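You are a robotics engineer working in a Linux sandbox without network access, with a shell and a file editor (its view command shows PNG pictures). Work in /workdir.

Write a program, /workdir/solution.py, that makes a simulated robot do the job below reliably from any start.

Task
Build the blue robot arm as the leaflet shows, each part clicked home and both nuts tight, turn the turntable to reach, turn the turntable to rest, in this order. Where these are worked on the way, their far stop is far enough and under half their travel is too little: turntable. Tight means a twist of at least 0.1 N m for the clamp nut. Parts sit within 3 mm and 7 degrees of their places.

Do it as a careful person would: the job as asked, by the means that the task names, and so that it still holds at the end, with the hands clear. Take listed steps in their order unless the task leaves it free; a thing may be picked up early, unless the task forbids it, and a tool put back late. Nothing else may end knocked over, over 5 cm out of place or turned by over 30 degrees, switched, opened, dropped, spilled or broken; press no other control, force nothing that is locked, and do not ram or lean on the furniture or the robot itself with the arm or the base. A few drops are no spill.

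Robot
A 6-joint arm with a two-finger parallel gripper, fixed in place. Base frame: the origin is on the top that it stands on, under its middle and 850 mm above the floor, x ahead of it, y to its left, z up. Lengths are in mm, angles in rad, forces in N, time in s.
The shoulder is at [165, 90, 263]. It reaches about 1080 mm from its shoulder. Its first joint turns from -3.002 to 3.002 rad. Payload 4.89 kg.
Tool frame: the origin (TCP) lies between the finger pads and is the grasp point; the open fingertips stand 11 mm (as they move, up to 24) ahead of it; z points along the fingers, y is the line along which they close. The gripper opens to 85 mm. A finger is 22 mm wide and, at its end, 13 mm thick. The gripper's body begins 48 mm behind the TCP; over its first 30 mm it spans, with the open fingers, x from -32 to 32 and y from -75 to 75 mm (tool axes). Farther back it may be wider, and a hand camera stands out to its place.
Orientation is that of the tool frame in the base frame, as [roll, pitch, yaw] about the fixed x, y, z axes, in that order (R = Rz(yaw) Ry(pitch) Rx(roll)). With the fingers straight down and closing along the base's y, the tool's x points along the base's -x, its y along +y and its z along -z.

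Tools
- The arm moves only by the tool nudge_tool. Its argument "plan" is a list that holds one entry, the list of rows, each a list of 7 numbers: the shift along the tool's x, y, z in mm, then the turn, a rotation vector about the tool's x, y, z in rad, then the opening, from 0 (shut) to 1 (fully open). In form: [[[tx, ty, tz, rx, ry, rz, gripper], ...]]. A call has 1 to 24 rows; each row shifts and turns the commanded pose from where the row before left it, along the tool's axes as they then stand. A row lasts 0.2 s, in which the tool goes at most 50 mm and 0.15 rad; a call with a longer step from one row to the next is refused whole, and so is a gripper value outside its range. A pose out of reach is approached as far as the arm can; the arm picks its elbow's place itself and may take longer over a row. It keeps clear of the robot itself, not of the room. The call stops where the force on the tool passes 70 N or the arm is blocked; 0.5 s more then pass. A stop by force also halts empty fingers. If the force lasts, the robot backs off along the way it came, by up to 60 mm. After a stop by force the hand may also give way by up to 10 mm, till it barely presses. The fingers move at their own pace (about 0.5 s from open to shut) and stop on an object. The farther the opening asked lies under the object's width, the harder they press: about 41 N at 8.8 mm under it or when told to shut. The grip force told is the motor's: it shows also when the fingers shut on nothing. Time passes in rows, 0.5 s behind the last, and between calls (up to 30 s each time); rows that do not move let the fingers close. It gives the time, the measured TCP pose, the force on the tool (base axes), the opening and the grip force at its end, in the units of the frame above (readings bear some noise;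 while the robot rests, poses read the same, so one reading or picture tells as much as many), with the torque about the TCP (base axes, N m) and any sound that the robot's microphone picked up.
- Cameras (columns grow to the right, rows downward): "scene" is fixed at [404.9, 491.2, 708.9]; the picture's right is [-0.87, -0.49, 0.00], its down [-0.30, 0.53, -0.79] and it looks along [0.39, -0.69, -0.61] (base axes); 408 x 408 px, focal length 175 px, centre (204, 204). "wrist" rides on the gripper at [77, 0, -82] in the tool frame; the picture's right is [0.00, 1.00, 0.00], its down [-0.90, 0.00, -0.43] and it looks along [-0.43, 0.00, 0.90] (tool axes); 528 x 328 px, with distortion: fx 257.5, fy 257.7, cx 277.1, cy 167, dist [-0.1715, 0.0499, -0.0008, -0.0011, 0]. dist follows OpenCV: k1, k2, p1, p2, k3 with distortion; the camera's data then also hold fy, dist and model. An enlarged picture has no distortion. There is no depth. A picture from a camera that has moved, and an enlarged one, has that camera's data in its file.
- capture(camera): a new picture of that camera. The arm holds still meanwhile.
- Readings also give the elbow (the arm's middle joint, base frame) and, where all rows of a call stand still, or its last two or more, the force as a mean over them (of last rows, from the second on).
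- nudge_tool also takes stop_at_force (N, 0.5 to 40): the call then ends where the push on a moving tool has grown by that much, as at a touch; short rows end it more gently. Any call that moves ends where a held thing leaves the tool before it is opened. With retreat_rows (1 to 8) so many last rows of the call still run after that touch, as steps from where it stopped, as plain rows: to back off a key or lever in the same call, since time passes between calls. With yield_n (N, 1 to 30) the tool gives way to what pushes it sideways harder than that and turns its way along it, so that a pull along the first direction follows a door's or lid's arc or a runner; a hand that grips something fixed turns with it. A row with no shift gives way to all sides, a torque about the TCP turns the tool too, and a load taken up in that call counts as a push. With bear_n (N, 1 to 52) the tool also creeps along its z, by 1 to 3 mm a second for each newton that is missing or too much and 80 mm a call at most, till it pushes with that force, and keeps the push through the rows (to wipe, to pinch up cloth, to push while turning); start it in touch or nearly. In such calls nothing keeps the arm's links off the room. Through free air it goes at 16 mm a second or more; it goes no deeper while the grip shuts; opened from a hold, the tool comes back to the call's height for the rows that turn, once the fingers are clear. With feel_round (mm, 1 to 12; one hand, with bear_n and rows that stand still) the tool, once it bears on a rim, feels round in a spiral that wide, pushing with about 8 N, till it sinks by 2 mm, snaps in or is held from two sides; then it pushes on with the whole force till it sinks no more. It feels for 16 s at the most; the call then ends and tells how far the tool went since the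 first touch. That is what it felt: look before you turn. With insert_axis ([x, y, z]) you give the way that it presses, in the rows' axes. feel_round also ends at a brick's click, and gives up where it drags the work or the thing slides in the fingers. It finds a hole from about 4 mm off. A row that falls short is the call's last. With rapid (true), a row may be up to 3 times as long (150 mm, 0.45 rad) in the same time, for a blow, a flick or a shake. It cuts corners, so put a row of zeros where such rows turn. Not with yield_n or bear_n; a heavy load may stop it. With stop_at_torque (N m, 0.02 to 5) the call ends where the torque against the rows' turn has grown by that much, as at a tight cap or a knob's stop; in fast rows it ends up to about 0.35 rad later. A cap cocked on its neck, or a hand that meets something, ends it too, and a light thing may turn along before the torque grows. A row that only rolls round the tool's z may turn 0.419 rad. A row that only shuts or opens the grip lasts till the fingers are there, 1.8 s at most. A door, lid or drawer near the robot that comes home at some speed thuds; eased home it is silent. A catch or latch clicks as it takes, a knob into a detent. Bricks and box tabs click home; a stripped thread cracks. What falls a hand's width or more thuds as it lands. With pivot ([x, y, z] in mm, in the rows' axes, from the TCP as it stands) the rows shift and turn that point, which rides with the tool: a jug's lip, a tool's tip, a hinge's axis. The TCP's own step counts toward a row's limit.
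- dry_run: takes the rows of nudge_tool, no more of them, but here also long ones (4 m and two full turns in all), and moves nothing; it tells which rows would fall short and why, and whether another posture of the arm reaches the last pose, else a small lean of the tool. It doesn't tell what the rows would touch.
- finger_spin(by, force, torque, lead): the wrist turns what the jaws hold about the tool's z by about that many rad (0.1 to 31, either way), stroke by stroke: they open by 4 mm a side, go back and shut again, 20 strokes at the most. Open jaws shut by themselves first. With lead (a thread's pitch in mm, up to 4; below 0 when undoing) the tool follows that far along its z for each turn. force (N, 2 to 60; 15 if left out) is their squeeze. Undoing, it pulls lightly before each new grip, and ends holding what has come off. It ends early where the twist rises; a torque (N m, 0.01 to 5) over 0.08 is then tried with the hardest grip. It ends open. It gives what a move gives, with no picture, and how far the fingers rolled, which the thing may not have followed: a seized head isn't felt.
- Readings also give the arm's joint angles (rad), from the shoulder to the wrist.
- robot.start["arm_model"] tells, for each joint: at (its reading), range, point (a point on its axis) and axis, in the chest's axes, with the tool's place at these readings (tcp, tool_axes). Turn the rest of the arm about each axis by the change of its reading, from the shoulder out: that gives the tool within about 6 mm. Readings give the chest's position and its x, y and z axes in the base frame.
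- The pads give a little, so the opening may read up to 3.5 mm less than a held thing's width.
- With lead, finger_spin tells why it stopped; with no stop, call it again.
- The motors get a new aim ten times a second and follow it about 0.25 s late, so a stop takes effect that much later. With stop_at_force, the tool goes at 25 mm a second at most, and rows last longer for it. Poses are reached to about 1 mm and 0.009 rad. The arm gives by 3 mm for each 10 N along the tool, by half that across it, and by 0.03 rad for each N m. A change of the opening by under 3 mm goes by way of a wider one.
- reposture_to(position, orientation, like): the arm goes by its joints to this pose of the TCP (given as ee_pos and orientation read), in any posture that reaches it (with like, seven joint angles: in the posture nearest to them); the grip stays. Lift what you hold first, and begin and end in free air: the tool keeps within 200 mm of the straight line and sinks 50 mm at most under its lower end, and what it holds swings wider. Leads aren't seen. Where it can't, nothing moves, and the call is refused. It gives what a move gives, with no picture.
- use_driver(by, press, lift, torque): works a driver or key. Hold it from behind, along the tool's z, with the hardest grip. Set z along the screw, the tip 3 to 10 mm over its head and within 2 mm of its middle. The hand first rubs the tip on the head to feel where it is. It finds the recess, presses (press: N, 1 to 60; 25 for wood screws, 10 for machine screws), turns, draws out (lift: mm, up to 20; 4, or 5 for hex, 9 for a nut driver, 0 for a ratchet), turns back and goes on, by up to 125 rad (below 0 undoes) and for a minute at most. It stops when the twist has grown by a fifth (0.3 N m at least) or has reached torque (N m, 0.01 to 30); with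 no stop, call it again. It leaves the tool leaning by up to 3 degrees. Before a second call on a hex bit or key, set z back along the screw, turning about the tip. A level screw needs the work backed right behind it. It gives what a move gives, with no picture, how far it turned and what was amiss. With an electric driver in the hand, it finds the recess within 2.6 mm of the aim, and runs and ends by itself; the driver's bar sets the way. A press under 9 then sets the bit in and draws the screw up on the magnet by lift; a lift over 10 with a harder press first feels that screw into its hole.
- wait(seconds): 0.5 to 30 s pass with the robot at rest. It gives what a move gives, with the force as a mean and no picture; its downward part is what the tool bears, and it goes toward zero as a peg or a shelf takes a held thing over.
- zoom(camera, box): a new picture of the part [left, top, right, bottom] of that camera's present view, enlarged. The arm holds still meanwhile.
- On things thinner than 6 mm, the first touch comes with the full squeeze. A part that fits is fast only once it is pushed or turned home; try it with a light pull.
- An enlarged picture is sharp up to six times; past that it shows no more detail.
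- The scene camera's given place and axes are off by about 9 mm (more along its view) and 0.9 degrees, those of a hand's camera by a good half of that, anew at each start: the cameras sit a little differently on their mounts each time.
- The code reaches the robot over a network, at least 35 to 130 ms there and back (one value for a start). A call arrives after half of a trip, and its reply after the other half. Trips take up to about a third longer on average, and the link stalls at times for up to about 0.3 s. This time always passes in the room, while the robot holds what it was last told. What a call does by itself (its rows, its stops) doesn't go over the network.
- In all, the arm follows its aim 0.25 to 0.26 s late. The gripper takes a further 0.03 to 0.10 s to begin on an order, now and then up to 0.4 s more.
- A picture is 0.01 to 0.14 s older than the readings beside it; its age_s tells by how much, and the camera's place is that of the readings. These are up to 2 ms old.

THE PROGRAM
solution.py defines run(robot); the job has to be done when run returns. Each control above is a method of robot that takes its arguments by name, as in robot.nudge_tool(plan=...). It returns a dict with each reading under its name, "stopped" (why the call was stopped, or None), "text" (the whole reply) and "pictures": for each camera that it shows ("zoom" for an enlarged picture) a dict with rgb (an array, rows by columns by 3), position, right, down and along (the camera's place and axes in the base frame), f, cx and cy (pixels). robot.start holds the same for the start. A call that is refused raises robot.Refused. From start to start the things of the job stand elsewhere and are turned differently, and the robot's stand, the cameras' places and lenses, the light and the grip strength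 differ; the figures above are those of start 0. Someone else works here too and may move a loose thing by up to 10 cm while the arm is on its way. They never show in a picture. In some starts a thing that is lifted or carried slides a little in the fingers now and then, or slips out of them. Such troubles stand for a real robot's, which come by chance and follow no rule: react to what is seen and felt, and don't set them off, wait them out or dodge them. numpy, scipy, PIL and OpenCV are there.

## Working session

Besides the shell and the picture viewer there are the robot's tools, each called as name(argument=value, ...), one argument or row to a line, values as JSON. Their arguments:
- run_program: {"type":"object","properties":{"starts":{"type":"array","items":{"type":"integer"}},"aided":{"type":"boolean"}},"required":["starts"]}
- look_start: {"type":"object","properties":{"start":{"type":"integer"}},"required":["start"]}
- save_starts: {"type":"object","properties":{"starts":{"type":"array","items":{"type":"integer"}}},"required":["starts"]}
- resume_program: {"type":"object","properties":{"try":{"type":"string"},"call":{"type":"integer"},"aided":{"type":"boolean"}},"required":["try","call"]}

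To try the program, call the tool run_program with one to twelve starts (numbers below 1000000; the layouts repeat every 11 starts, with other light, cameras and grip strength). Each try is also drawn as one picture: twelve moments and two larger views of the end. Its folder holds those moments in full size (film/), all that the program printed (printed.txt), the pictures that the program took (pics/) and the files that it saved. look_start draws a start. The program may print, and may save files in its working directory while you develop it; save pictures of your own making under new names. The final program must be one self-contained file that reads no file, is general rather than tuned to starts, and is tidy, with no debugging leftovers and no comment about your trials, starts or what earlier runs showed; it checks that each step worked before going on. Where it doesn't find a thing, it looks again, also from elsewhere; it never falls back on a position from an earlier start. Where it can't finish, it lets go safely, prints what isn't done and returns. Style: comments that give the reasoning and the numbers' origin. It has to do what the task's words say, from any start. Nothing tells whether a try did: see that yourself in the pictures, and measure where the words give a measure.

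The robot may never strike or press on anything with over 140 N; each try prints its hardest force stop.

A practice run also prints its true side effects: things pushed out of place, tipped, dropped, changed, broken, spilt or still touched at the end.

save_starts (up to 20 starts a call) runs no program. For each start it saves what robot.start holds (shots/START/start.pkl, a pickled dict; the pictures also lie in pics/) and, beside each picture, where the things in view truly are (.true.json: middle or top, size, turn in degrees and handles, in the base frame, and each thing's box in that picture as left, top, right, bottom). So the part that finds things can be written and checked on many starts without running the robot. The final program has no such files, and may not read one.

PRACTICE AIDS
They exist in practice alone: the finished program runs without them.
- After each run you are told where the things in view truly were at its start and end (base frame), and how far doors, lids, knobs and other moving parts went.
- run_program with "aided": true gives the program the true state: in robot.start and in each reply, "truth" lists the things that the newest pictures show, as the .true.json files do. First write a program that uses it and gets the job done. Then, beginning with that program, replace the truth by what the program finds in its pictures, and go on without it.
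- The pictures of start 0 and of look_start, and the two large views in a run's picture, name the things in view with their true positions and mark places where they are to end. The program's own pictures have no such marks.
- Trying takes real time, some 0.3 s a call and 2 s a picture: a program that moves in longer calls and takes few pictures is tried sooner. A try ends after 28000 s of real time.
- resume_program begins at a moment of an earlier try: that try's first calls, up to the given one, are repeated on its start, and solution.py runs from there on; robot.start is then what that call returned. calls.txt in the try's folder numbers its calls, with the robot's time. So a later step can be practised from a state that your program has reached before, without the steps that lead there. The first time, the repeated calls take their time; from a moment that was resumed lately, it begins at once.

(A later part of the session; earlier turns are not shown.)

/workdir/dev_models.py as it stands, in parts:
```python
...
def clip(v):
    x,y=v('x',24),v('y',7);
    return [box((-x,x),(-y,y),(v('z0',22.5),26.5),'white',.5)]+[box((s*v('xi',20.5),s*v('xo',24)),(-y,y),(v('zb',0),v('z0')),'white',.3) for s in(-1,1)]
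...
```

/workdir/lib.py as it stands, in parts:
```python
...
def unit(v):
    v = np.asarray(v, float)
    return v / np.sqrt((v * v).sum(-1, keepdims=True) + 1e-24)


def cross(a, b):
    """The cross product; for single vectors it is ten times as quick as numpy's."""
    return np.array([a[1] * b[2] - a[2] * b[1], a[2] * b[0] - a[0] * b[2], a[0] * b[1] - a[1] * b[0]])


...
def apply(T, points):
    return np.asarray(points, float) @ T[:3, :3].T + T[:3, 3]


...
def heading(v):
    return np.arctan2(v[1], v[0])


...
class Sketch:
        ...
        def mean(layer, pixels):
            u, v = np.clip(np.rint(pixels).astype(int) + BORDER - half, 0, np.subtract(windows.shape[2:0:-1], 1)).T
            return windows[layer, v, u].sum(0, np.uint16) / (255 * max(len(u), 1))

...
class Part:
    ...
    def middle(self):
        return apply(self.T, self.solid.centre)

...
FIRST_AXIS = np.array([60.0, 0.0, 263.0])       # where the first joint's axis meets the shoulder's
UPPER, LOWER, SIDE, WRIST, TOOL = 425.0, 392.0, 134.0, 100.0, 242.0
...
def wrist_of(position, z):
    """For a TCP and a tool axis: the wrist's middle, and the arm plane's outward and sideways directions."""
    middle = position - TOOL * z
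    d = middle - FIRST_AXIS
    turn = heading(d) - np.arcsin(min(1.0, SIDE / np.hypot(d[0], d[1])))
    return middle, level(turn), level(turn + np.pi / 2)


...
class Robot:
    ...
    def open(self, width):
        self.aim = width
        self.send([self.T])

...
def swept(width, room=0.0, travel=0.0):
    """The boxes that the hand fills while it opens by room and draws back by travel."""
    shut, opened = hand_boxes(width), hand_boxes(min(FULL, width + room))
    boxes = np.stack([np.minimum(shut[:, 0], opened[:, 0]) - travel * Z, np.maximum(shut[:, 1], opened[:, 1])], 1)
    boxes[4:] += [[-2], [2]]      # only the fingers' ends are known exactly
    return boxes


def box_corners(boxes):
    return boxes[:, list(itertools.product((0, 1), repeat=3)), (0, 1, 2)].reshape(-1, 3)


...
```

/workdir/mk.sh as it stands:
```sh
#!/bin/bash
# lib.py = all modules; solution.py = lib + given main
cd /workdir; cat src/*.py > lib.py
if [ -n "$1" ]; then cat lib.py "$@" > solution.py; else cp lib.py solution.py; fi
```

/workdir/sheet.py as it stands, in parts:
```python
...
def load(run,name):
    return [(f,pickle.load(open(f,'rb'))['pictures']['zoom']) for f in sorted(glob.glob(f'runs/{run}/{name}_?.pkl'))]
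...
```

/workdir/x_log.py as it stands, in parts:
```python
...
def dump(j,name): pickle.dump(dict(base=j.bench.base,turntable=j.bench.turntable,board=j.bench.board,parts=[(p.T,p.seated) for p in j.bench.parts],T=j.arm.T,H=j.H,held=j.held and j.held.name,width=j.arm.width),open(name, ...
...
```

View /workdir/runs/018_start1/film.png

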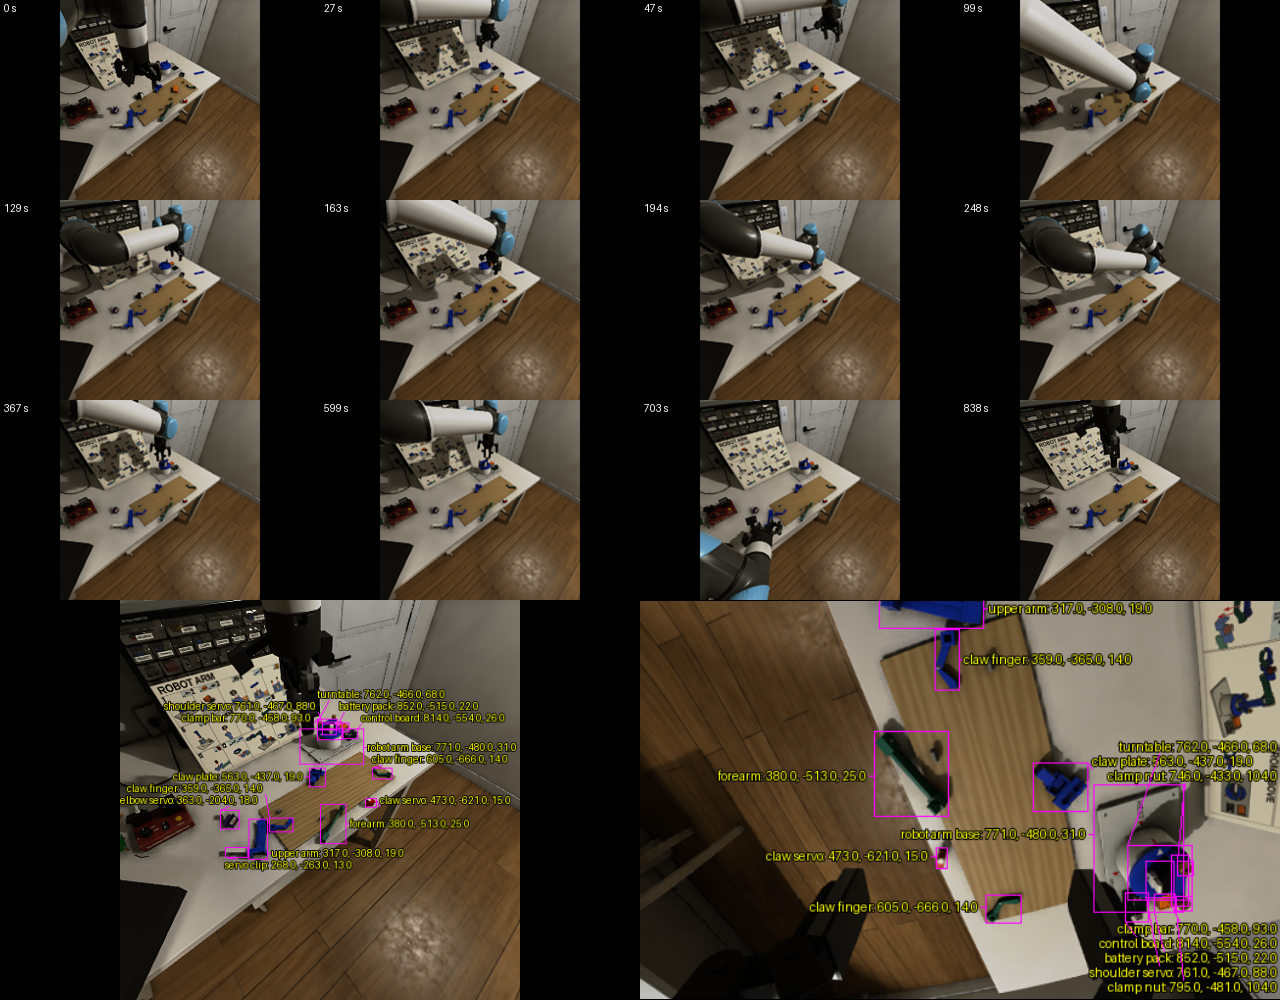

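```bash
cd /workdir && cat > t11.py <<'EOF'
exec(open('dv.py').read())
d=pickle.load(open('runs/020_start1/dry.pkl','rb'))
P=[];y=[]
for ps,t in d:
    bad=[int(k) for k in re.findall(r'\d+',t.split('(')[0])] if 'short' in t else []
    if bad and 'body' not in t: print(t[:150]); continue
    for i,T in enumerate(ps):
        if i>=len(ps)-4 and (not bad or i+1<=bad[0]): P.append(T); y.append(i+1 in bad)
y=np.array(y); print(len(y),y.sum())
def geo(T):
    z=T[:3,2]; middle,outward,sideways=wrist_of(T[:3,3],z); link=middle-WRIST*unit(cross(z,sideways))
    r,h=(link-FIRST_AXIS)@outward,link[2]-FIRST_AXIS[2]; dd=np.hypot(r,h)
    lean=np.arctan2(r,h)-np.arccos((UPPER**2+dd**2-LOWER**2)/(2*UPPER*dd)); elbow=FIRST_AXIS+UPPER*(np.sin(lean)*outward+np.cos(lean)*Z)
    hand=apply(T,box_corners(swept(50)))
    def seg(p,a,b): t=np.clip((p-a)@(b-a)/((b-a)@(b-a)),0,1); return np.linalg.norm(p-a-t[:,None]*(b-a),axis=1).min()
    low=unit(link-SIDE*sideways-elbow)
    return dict(r=r,h=h,d=dd,rm=(middle-FIRST_AXIS)@outward,zm=middle[2],zl=link[2],hand_axis=np.hypot(*(hand-FIRST_AXIS)[:,:2].T).min(),hand_0=np.hypot(*hand[:,:2].T).min(),
      hand_lower=seg(hand,elbow,link-SIDE*sideways),hand_upper=seg(hand,FIRST_AXIS+138*sideways,elbow+138*sideways),side=z@sideways,out=z@outward,w1=unit(middle-link)@low,zlow=z@low,b=heading(outward),x=T[0,3],yy=T[1,3],zz=T[2,3],mx=middle[0],my=middle[1])
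F=[geo(T) for T in P]; K=list(F[0]); A=np.array([[f[k] for k in K] for f in F]); pickle.dump((K,A,y,P),open('body.pkl','wb'))
left=np.ones(len(y),bool)
for it in range(5):
    best=(0,)
    for j,k in enumerate(K):
        for s in (1,-1):
            o=np.argsort(s*A[left,j]); c=np.cumsum(np.where(y[left][o],1,-0.3)); i=c.argmax()
            if c[i]>best[0]: best=(c[i],k,s,A[left,j][o][i],y[left][o][:i+1].sum(),i+1,j)
    if len(best)==1: break
    print(best[:6]); left&=~(best[2]*A[:,best[6]]<=best[2]*best[3])
print('left',y[left].sum()); print(K)
print(A[left&y][:12].round(1))
EOF
./mk.sh x_log.py; python3 t11.py
```

```text
3349 83
(np.float64(47.10000000000021), 'b', 1, np.float64(-1.8874233539725482), np.int64(69), np.int64(142))
(np.float64(5.1000000000000005), 'h', 1, np.float64(-116.73721237060096), np.int64(6), np.int64(9))
(np.float64(1.7), 'hand_upper', 1, np.float64(93.03656030595549), np.int64(2), np.int64(3))
(np.float64(0.20000000000000007), 'zm', 1, np.float64(161.1170871370948), np.int64(2), np.int64(8))
left 4
['r', 'h', 'd', 'rm', 'zm', 'zl', 'hand_axis', 'hand_0', 'hand_lower', 'hand_upper', 'side', 'out', 'w1', 'zlow', 'b', 'x', 'yy', 'zz', 'mx', 'my']
[[ 233.5   90.2  250.3  326.1  315.5  353.2  199.7  222.3  117.1  212.6   -0.4   -0.3    0.8    0.5   -1.7   75.7 -244.9  107.7  156.5 -339.1]
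 [ 283.9   32.7  285.7  353.8  224.2  295.7  163.2  190.9  124.6  229.7   -0.4   -0.7    0.9    0.4   -1.4  145.4 -178.5   65.9  261.1 -320.4]
 [ 222.3   -5.2  222.3  321.3  271.4  257.8  275.   276.1  128.3  283.3   -0.3    0.1   -0.     1.    -1.9   19.6 -357.6   40.3   90.7 -346.8]
 [ 292.4   68.1  300.2  366.1  263.5  331.1  195.1  223.1  149.6  210.6    0.    -0.7    0.9    0.3   -1.7  172.8 -215.3   85.2  155.2 -378. ]]
```

```bash
cd /workdir && cat > t12.py <<'EOF'
import pickle,numpy as np
np.set_printoptions(suppress=True,precision=2,linewidth=200)
K,A,y,P=pickle.load(open('body.pkl','rb')); c={k:A[:,j] for j,k in enumerate(K)}
for lo in np.arange(-2.6,-1.3,0.1):
    m=(c['b']>lo)&(c['b']<=lo+.1); print('%.1f'%lo,m.sum(),y[m].sum(),'bad r',np.sort(c['r'][m&y]).round()[-3:],'good r',np.sort(c['r'][m&~y]).round()[:3])
m=y&(c['b']>-1.7); print(K); print(A[m].round(1))
for name,ok in (('b>-1.65,h>-110',(c['b']>-1.65)&(c['h']>-110)),('+hand',(c['b']>-1.65)&(c['h']>-110)&(c['hand_axis']>170)),('+d',(c['b']>-1.65)&(c['h']>-110)&(c['d']>260))): print(name,ok.sum(),y[ok].sum())
EOF
python3 t12.py
```

```text
-2.6 0 0 bad r [] good r []
-2.5 0 0 bad r [] good r []
-2.4 0 0 bad r [] good r []
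-2.3 0 0 bad r [] good r []
-2.2 1 1 bad r [325.] good r []
-2.1 27 27 bad r [428. 458. 478.] good r []
-2.0 97 36 bad r [492. 494. 501.] good r [184. 302. 312.]
-1.9 133 6 bad r [222. 273. 288.] good r [140. 166. 201.]
-1.8 132 1 bad r [256.] good r [188. 190. 205.]
-1.7 163 4 bad r [233. 270. 292.] good r [201. 216. 217.]
-1.6 150 0 bad r [] good r [157. 178. 197.]
-1.5 112 0 bad r [] good r [155. 167. 186.]
-1.4 160 3 bad r [163. 284. 405.] good r [163. 183. 196.]
['r', 'h', 'd', 'rm', 'zm', 'zl', 'hand_axis', 'hand_0', 'hand_lower', 'hand_upper', 'side', 'out', 'w1', 'zlow', 'b', 'x', 'yy', 'zz', 'mx', 'my']
[[ 230.6 -116.7  258.4  312.2  204.   146.3  286.5  319.9   55.3  260.1   -0.8    0.3   -0.8    0.4   -1.   210.6 -367.2   91.9  338.3 -194.9]
 [ 233.5   90.2  250.3  326.1  315.5  353.2  199.7  222.3  117.1  212.6   -0.4   -0.3    0.8    0.5   -1.7   75.7 -244.9  107.7  156.5 -339.1]
 [ 283.9   32.7  285.7  353.8  224.2  295.7  163.2  190.9  124.6  229.7   -0.4   -0.7    0.9    0.4   -1.4  145.4 -178.5   65.9  261.1 -320.4]
 [ 269.5 -133.6  300.8  338.6  201.7  129.4  339.6  348.8   92.7  299.    -0.5    0.6   -0.8    0.5   -1.7    6.4 -483.1   60.7  153.1 -352.1]
 [ 162.9 -117.2  200.7  244.   204.3  145.8  215.4  233.3   42.1  197.8   -0.9    0.3   -0.9    0.2   -1.3   69.1 -325.8  102.2  250.8 -202.7]
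 [ 251.2 -153.6  294.4  299.4  197.   109.4  330.4  361.6   87.7  251.2   -0.5    0.8   -1.     0.2   -1.3  206.  -461.7   95.3  270.4 -251.7]
 [ 405.1  -16.   405.4  451.7  158.6  247.   223.9  251.5   77.   279.9   -0.4   -0.8    1.     0.1   -1.3  146.7 -246.6   57.6  296.9 -407.3]
 [ 246.9  153.7  290.9  307.7  337.3  416.7  159.9  200.4  144.3   93.     0.1   -0.8    1.    -0.2   -1.3  238.7  -69.5  190.6  273.8 -258.7]
 [ 292.4   68.1  300.2  366.1  263.5  331.1  195.1  223.1  149.6  210.6    0.    -0.7    0.9    0.3   -1.7  172.8 -215.3   85.2  155.2 -378. ]
 [ 196.4 -169.3  259.3  250.1  178.    93.7  320.2  344.3  129.2  213.7    0.1    0.8   -1.     0.1   -1.7  169.7 -470.    49.4  160.8 -265.2]
 [ 314.   -14.5  314.3  362.6  161.1  248.5  140.2  185.5   77.5  221.9   -0.5   -0.8    1.     0.2   -1.1  160.  -145.    56.7  344.5 -261.7]
 [ 228.6  119.2  257.8  274.1  293.2  382.2  142.2  185.4  159.7   54.6    0.2   -0.9    1.    -0.2   -0.3  177.3  164.5  186.1  361.1   49.2]]
b>-1.65,h>-110 2872 5
+hand 2825 1
+d 2687 4
```

```bash
cd /workdir && sed -n '/== clamp bar/,/== left/p' runs/018_start5/log.txt | cut -c1-170; grep -h "take w" runs/018*/log.txt | awk '{print}' | grep -E "PARK|twist" | grep -v "w13.8\|w23.8" | cut -c1-120; for s in 3 4 5 6 7; do grep -E "END|turned" runs/018_start$s/log.txt | tr '\n' ' '; echo; done; cat > an2.py <<'EOF'
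import sys,glob,re,collections,numpy as np
E=collections.defaultdict(list);S=collections.defaultdict(list);TR=collections.defaultdict(list);RG=collections.defaultdict(list);HM=collections.defaultdict(list)
for f in sorted(sum([glob.glob('runs/%03d_*/log.txt'%int(a)) for a in sys.argv[1:]],[])):
    cur='';last=None
    for l in open(f):
        n=[float(v) for v in re.findall(r'-?\d+\.?\d*',l)]
        if '==' in l: cur=l.split('==')[1].split(' rt')[0].replace('ASIDE','').strip()
        if ' examine' in l: last=n[1]
        if ' take' in l: E[cur].append(last)
        if ' track' in l: TR[cur].append(n[1])
        if ' sits' in l and "['o" in l: S[cur].append(n[1])
        if ' home True' in l: HM[cur].append(n[1:4])
for k in E: print('%-18s examine %.2f/%.2f track %.2f/%.2f sits %.2f/%.2f'%(k,min(E[k]),np.median(E[k]),min(TR[k]),np.median(TR[k]),min(S[k]),np.median(S[k])),*((np.mean(HM[k],0).round(1),np.std(HM[k],0).round(1)) if HM[k] else ()))
EOF
python3 an2.py 17 18
```

```text
 201 == clamp bar  rt 445 cpu 86
 212   examine 0.66 [1028.8   36.9    0.1][-0.4 -0.  98.5] moved 0.1 0.01 ['o13', 'o14']
 212   take w15.9+37 tip[-21.   0.   5.] dir[ 0.3  0.  -1. ] lean 15 roll 0.7 cost 5.6 seat twist 0.70
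 230      nudge_ {} [1021.2   63.    33.9] F [-0.3 -0.6  0.3] w0.0 ['stopped in row 1: the held thing left the tool']
 232   SETBACK the fingers shut to 0 mm on it, not to 16
 232 == clamp bar  rt 480 cpu 93
 243   examine 0.02 [1044.7   38.4   -2.5][  2.7  -2.  -40.2] moved 6.6 0.06 ['o15', 'o16']
 243   search 2 {'clamp bar': 0.7}
 243   examine 0.71 [1027.8   19.5    0.1][ -0.3  -0.1 119.2] moved 0.0 0.01 ['o17', 'o18']
 257   examine 0.62 [1027.6   19.4    0.1][ -0.4  -0.1 119.3] moved 0.2 0.00 ['o19', 'o20']
 257   take w15.9+12 tip[-9.  0.  8.] dir[-0.5  0.  -0.9] lean 30 roll 1.0 cost 6.1 seat 
 271   holds w15.8 [0.8 0.  0.7][ 0. -0.  0.]
 276   regard kept 0.69 free 0.72 [-0.1 -0.6  0.4][ 0.3  0.3 -0.3] 
 276   track 0.59 [ 0.2 -0.4  0. ][0. 0. 0.] angle -0.2 ['o21']
 282      nudge_ {'stop_at_force': 4} h=14.5 F [-0.2  1.1  0.6] w15.8 ['stopped in row 4: force']
 289      nudge_ {'bear_n': 10} h=0.2 F [-0.7  0.   0.5] w15.8 ['the tool went since the first touch: [0.4, 1.8, 0.0]', 'stopped in row 3: it sank and bears again, or is 
 289   home True [0.5 1.3 0.2][   0.9    0.3 -179.6]
 292   sits clamp bar True 0.63 0.62 [-0.   1.1  0.1][0.5 0.5 0.3] ['o22']
 292 == left clamp nut  rt 549 cpu 98
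 130   take w35.8+12 tip[0. 0. 5.] dir[ 0.  0. -1.] lean 0 roll -0.6 cost 8.5 PARK 
 448   take w16.7+12 tip[1. 0. 5.] dir[ 0.3  0.  -1. ] lean 15 roll -0.2 cost 10.6 PARK 
  93   take w51.7+12 tip[ 0. -0. 11.] dir[ 0.   0.5 -0.9] lean 30 roll -0.6 cost 7.8 PARK 
 292   take w16.7+12 tip[-5.  0.  2.] dir[ 0.  0. -1.] lean 0 roll -0.2 cost 10.8 PARK 
 805   take w16.0+12 tip[-101.   -4.   27.] dir[ 0.   0.5 -0.9] lean 60 roll 0.4 cost 12.2 PARK 
 212   take w15.9+37 tip[-21.   0.   5.] dir[ 0.3  0.  -1. ] lean 15 roll 0.7 cost 5.6 seat twist 0.70
 480   take w16.7+12 tip[-5.  0.  2.] dir[ 0.  0. -1.] lean 0 roll 1.2 cost 10.4 PARK 
1020   take w39.8+12 tip[-12.  16.  97.] dir[0.  0.9 0.5] lean 60 roll -0.3 cost 14.0 PARK 
 471   take w16.7+12 tip[-5.  0.  2.] dir[ 0.  0. -1.] lean 0 roll -0.1 cost 10.4 PARK 
 238   take w16.7+12 tip[6. 0. 8.] dir[ 0.5  0.  -0.9] lean 30 roll -0.4 cost 11.3 PARK 
1180 turned True 119.4 1221 turned True -0.7 1227 END rt 1721 cpu 274 
1116 turned True 119.3 1156 turned True -0.8 1161 END rt 1538 cpu 196 
1451 turned True 119.0 1492 turned True -1.1 1497 END rt 1900 cpu 301 
1092 turned True 118.6 1132 turned True -1.5 1137 END rt 1596 cpu 237 
1222 turned True 118.8 1264 turned True -1.4 1269 END rt 1753 cpu 240 
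battery pack       examine 0.32/0.45 track 0.41/0.47 sits 0.45/0.59 [ 0.2  0.1 -0.1] [0.4 0.3 0.8]
control board      examine 0.37/0.42 track 0.29/0.39 sits 0.53/0.58 [-0.4 -0.1 -0.1] [0.5 0.3 0.1]
shoulder servo     examine 0.38/0.51 track 0.59/0.63 sits 0.50/0.53 [0.1 0.1 0.1] [0.6 0.3 0.3]
clamp bar          examine 0.61/0.69 track 0.48/0.54 sits 0.47/0.54 [0.2 0.3 0.2] [0.3 0.5 0.1]
left clamp nut     examine 0.30/0.39 track 0.52/0.56 sits 0.37/0.41
right clamp nut    examine 0.29/0.41 track 0.46/0.48 sits 0.37/0.46
upper arm          examine 0.48/0.53 track 0.40/0.50 sits 0.65/0.67 [ 0.3 -0.2 -0.1] [0.7 0.4 0.5]
elbow servo        examine 0.44/0.55 track 0.52/0.63 sits 0.59/0.66 [ 0.1  0.3 -0.3] [0.3 0.5 0.1]
servo clip         examine 0.62/0.66 track 0.53/0.55 sits 0.64/0.69 [ 0.   0.2 -0.2] [0.4 0.4 0.1]
forearm            examine 0.30/0.44 track 0.37/0.40 sits 0.51/0.58 [ 0.1  0.2 -1.1] [0.3 0.1 0.7]
claw plate         examine 0.59/0.62 track 0.32/0.40 sits 0.64/0.65 [-0.   0.3 -0.8] [0.4 0.4 0.1]
claw servo         examine 0.53/0.63 track 0.44/0.51 sits 0.60/0.62 [ 0.4  0.1 -0.6] [0.5 0.3 2.4]
green claw finger  examine 0.38/0.43 track 0.35/0.42 sits 0.49/0.58 [-0.2  0.2 -0.8] [0.6 0.5 1.1]
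blue claw finger   examine 0.49/0.58 track 0.31/0.45 sits 0.52/0.61 [-0.4 -0.1 -0.5] [0.4 0.3 0.4]
```

```bash
cd /workdir && wc -l src/*.py x_log.py && cat mk.sh && cat src/a_head.py src/e_arm.py
```

```text
   102 src/a_head.py
   123 src/b_solid.py
   353 src/c_vision.py
   208 src/d_kit.py
   181 src/e_arm.py
   255 src/f_bench.py
   367 src/g_plan.py
   502 src/h_job.py
    60 x_log.py
  2151 total
#!/bin/bash
# lib.py = all modules; solution.py = lib + given main
cd /workdir; cat src/*.py > lib.py
if [ -n "$1" ]; then cat lib.py "$@" > solution.py; else cp lib.py solution.py; fi
"""Builds the kit's robot arm as its leaflet shows, then turns it to REACH and back to REST.

Lengths are in mm, angles in rad, forces in N. A pose is a 4 x 4 matrix.
"""
import collections
import contextlib
import functools
import itertools

import cv2
import numpy as np
from scipy.spatial import ConvexHull
from scipy.spatial.transform import Rotation

X, Y, Z = np.eye(3)


# ---------------------------------------------------------------- poses

def unit(v):
    v = np.asarray(v, float)
    return v / np.sqrt((v * v).sum(-1, keepdims=True) + 1e-24)


def cross(a, b):
    """The cross product; for single vectors it is ten times as quick as numpy's."""
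    return np.array([a[1] * b[2] - a[2] * b[1], a[2] * b[0] - a[0] * b[2], a[0] * b[1] - a[1] * b[0]])


def pose(position=(0, 0, 0), turn=(0, 0, 0)):
    """A pose from a position and a rotation vector or matrix."""
    T = np.eye(4)
    turn = np.asarray(turn, float)
    T[:3, :3] = turn if turn.ndim == 2 else cv2.Rodrigues(turn)[0]
    T[:3, 3] = position
    return T


def axes(z, x):
    """The rotation matrix with this z axis whose x axis is nearest to x."""
    z = unit(z)
    x = unit(x - z * np.dot(x, z))
    return np.array([x, cross(z, x), z]).T


def inv(T):
    return pose(-T[:3, :3].T @ T[:3, 3], T[:3, :3].T)


def apply(T, points):
    return np.asarray(points, float) @ T[:3, :3].T + T[:3, 3]


def rotvec(R):
    return cv2.Rodrigues(np.ascontiguousarray(R[:3, :3]))[0].ravel()


def shifted(T, by):
    return pose(by) @ T


def raised(T, by):
    return shifted(T, by * Z)


def drawn_back(T, by):
    """A tool pose moved back along its own axis."""
    return T @ pose(-by * Z)


def planar(T):
    """The nearest pose that stands upright on the bench."""
    return pose((T[0, 3], T[1, 3], 0), heading(T[:3, 0]) * Z)


def about(point, turn):
    """The motion that turns things about this point."""
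    return pose(point, turn) @ pose(-np.asarray(point, float))


def gap(A, B, point=(0, 0, 0)):
    """How far two poses of a thing are apart, at this point of it: (mm, rad)."""
    return np.linalg.norm(apply(A, point) - apply(B, point)), np.linalg.norm(rotvec(inv(A) @ B))


def angle(a, b):
    return np.arccos(np.clip(np.dot(unit(a), unit(b)), -1, 1))


def heading(v):
    return np.arctan2(v[1], v[0])


def wrap(a):
    return (a + np.pi) % (2 * np.pi) - np.pi


def level(a):
    """The level unit vector with this heading."""
    return np.array([np.cos(a), np.sin(a), 0.0])


# ---------------------------------------------------------------- the robot
# Link lengths and ranges are those of robot.start["arm_model"]; the hand's sizes are those given for it,
# filled in from enlarged pictures of it.

FIRST_AXIS = np.array([60.0, 0.0, 263.0])       # where the first joint's axis meets the shoulder's
UPPER, LOWER, SIDE, WRIST, TOOL = 425.0, 392.0, 134.0, 100.0, 242.0
STRETCH = UPPER + LOWER - 5                     # the elbow stays a little bent, or it moves badly
ROLL = 3.0                                      # the last joint ends at 3.05
FULL = 85.0                                     # the widest opening
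CAMERA = pose((77.0, 0.0, -81.3), axes((-0.43, 0.0, 0.903), Y))


def wrist_of(position, z):
    """For a TCP and a tool axis: the wrist's middle, and the arm plane's outward and sideways directions."""
    middle = position - TOOL * z
    d = middle - FIRST_AXIS
    turn = heading(d) - np.arcsin(min(1.0, SIDE / np.hypot(d[0], d[1])))
    return middle, level(turn), level(turn + np.pi / 2)


def roll_of(T):
    """The last joint's angle at a tool pose."""
    z = T[:3, 2]
    zero = unit(cross(wrist_of(T[:3, 3], z)[2], z))
    return np.arctan2(z @ cross(zero, T[:3, 0]), zero @ T[:3, 0])


def tool_pose(position, z, roll):
    z = unit(z)
    zero = cross(wrist_of(position, z)[2], z)
    return pose(position, axes(z, zero)) @ pose(turn=Z * roll)


def links(T):
    """Points down the middle of the wrist and the lower arm at a tool pose, or None if it is out of reach."""
    z = T[:3, 2]
    middle, outward, sideways = wrist_of(T[:3, 3], z)
    link = middle - WRIST * unit(cross(z, sideways))
    r, h = (link - FIRST_AXIS) @ outward, link[2] - FIRST_AXIS[2]
    d = np.hypot(r, h)
    if not 200 < d < STRETCH or r < 120 or abs(z @ sideways) > 0.93 or abs(roll_of(T)) > ROLL:
        return None
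    lean = np.arctan2(r, h) - np.arccos((UPPER ** 2 + d ** 2 - LOWER ** 2) / (2 * UPPER * d))
    elbow = FIRST_AXIS + UPPER * (np.sin(lean) * outward + np.cos(lean) * Z)
    end = link - SIDE * sideways
    return np.array([T[:3, 3] - 150 * z, middle, link, end, 0.7 * end + 0.3 * elbow, 0.4 * end + 0.6 * elbow])


def between(A, B, step=45.0, turn=0.13):
    """Poses from A to B: straight for the TCP, and rolling the way that the last joint allows."""
    far, tilt = np.linalg.norm(B[:3, 3] - A[:3, 3]), angle(A[:3, 2], B[:3, 2])
    first, last = roll_of(A), roll_of(B)
    count = max(1, int(max(far / step, np.hypot(tilt, last - first) / turn)))
    while True:
        poses = [tool_pose(A[:3, 3] + t * (B[:3, 3] - A[:3, 3]), A[:3, 2] + t * (B[:3, 2] - A[:3, 2]),
                           first + t * (last - first)) for t in np.arange(1, count + 1) / count]
        gaps = np.array([gap(P, Q) for P, Q in zip([A] + poses, poses)])
        if np.all(gaps <= (step, turn)):
            return poses
        count += 1


def fingertip(width):
    """How far the fingertips stand ahead of the TCP: they swing on 57.5 mm links, from 11 mm (open) to 24."""
    return np.sqrt(57.5 ** 2 - (width / 2 - 5.7) ** 2) - 33.3


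def hand_boxes(width):
    """The hand as boxes in the tool frame, as rows of lower and upper corners: first the fingers, then the body."""
    tip, w = fingertip(width), width / 2
    half = [[-11, w, tip - 38, 11, w + 7, tip],                       # pad
            [-8, w + 7, tip - 38, 8, w + 13.5, tip - 1],              # finger
            [-14, w + 2, tip - 58, 14, w + 17, tip - 33],             # its joint
            [-9, w + 15, tip - 60, 9, w + 33, tip - 42],              # its heel
            [-20, 5, -85, 20, w + 10, tip - 52],                      # its link
            [-14, 55, -95, 14, 77, -32]]                              # the outer coupler
    other = [[a, -e, c, d, -b, f] for a, b, c, d, e, f in half]
    body = [[-30, -42, -108, 30, 42, -48], [-18, -75, -100, 18, 75, -62],        # palm, cranks
            [-38, -38, -160, 38, 38, -104], [-59, -18, -128, -32, 18, -85],      # neck, plug
            [62, -16, -124, 100, 16, -86], [35, -8, -132, 70, 8, -105]]          # camera, its bracket
    return np.array([b for pair in zip(half, other) for b in pair] + body, float).reshape(-1, 2, 3)


def hand_solid(width):
    """The fingers, as far as they hide things from the hand's camera."""
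    return Solid([box(*b.T, "hand") for b in hand_boxes(width)[:10]], spacing=50)


class Setback(Exception):
    """A step did not work out, and may be tried anew; the message says what was seen or felt."""


class Stuck(Exception):
    """The job cannot be finished; the message says why."""


class Robot:
    """The robot's calls, in terms of poses."""

    def __init__(self, robot):
        self.robot = robot
        self.aim = FULL                   # the opening that is asked for
        self.mount = np.eye(4)            # the camera's true pose in its told one
        self.white = np.full(3, 200.0)    # how the white bench reads in the hand's camera
        self.heard = []
        self.note(robot.start)
        self.lens = robot.start["pictures"]["wrist"]

    def note(self, reply):
        self.reply = reply
        self.T = pose(reply["ee_pos"], Rotation.from_euler("xyz", reply["orientation"]).as_matrix())
        self.width = reply["width"]
        self.force = np.array(reply["wrist_force"], float)
        self.torque = np.array(reply["ft_torque"], float)
        self.stopped = reply["stopped"] or ("out of reach" if "out of reach" in reply["text"] else None)
        self.heard += [line for line in reply["text"].splitlines() if line.startswith("heard")]
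        return reply

    def has_heard(self, sound):
        """Whether this sound has come since it was last asked for."""
        came = any(sound in line for line in self.heard)
        self.heard = [line.replace(sound, "") for line in self.heard]
        return came

    def call(self, name, **arguments):
        return self.note(getattr(self.robot, name)(**arguments))

    def send(self, poses, start=None, **options):
        """One call whose rows go through these tool poses."""
        rows, last = [], self.T if start is None else start
        for T in poses:
            step = inv(last) @ T
            rows.append([*map(float, step[:3, 3]), *map(float, rotvec(step)), float(np.clip(self.aim / FULL, 0, 1))])
            last = T
        return self.call("nudge_tool", plan=[rows], **options)

    def follow(self, poses, **options):
        """Goes through the poses; tells whether it got to the end without a stop."""
        for i in range(0, len(poses), 24):
            self.send(poses[i:i + 24], **options)
            if self.stopped:
                return False
        return True

    def move(self, *goals, step=45.0, turn=0.13, **options):
        poses = []
        for A, B in zip((self.T,) + goals, goals):
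            poses += between(A, B, step, turn)
        return self.follow(poses, **options)

    def settle(self, goal, point=(0, 0, 0), within=(0.3, 0.004)):
        """A pose is reached to about 1 mm only, but it is read to 0.1 mm: corrects till this point is on it."""
        for _ in range(5):
            if np.all(np.less(gap(self.T, goal, point), within)):
                break
            if not self.move(goal):
                break
        return gap(self.T, goal, point)

    def open(self, width):
        self.aim = width
        self.send([self.T])

    def look(self, point, size, balance=False):
        """An enlarged picture about size mm high with this point in its middle, as far as the camera sees it."""
        lens = self.lens
        local = apply(inv(self.T @ CAMERA @ self.mount), point)
        flat = local[:2] / local[2]
        r2 = min(flat @ flat, 1.5)
        middle = np.array([lens["cx"], lens["cy"]]) + lens["f"] * flat * (1 + lens["dist"][0] * r2 + lens["dist"][1] * r2 ** 2)
        whole = np.array(lens["rgb"].shape[1::-1], float)
        half = whole / 2 * np.clip(size * lens["f"] / local[2] / whole[1], 1 / 6, 1)
        middle = np.clip(middle, half, whole - half)
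        picture = self.robot.zoom(camera="wrist", box=[float(v) for v in (*(middle - half), *(middle + half))])
        if balance:
            self.white = white_of(picture["pictures"]["zoom"]["rgb"])
        view = View(picture["pictures"]["zoom"], self.mount, self.white)
        view.hand = hand_solid(self.width), self.T
        return view
```

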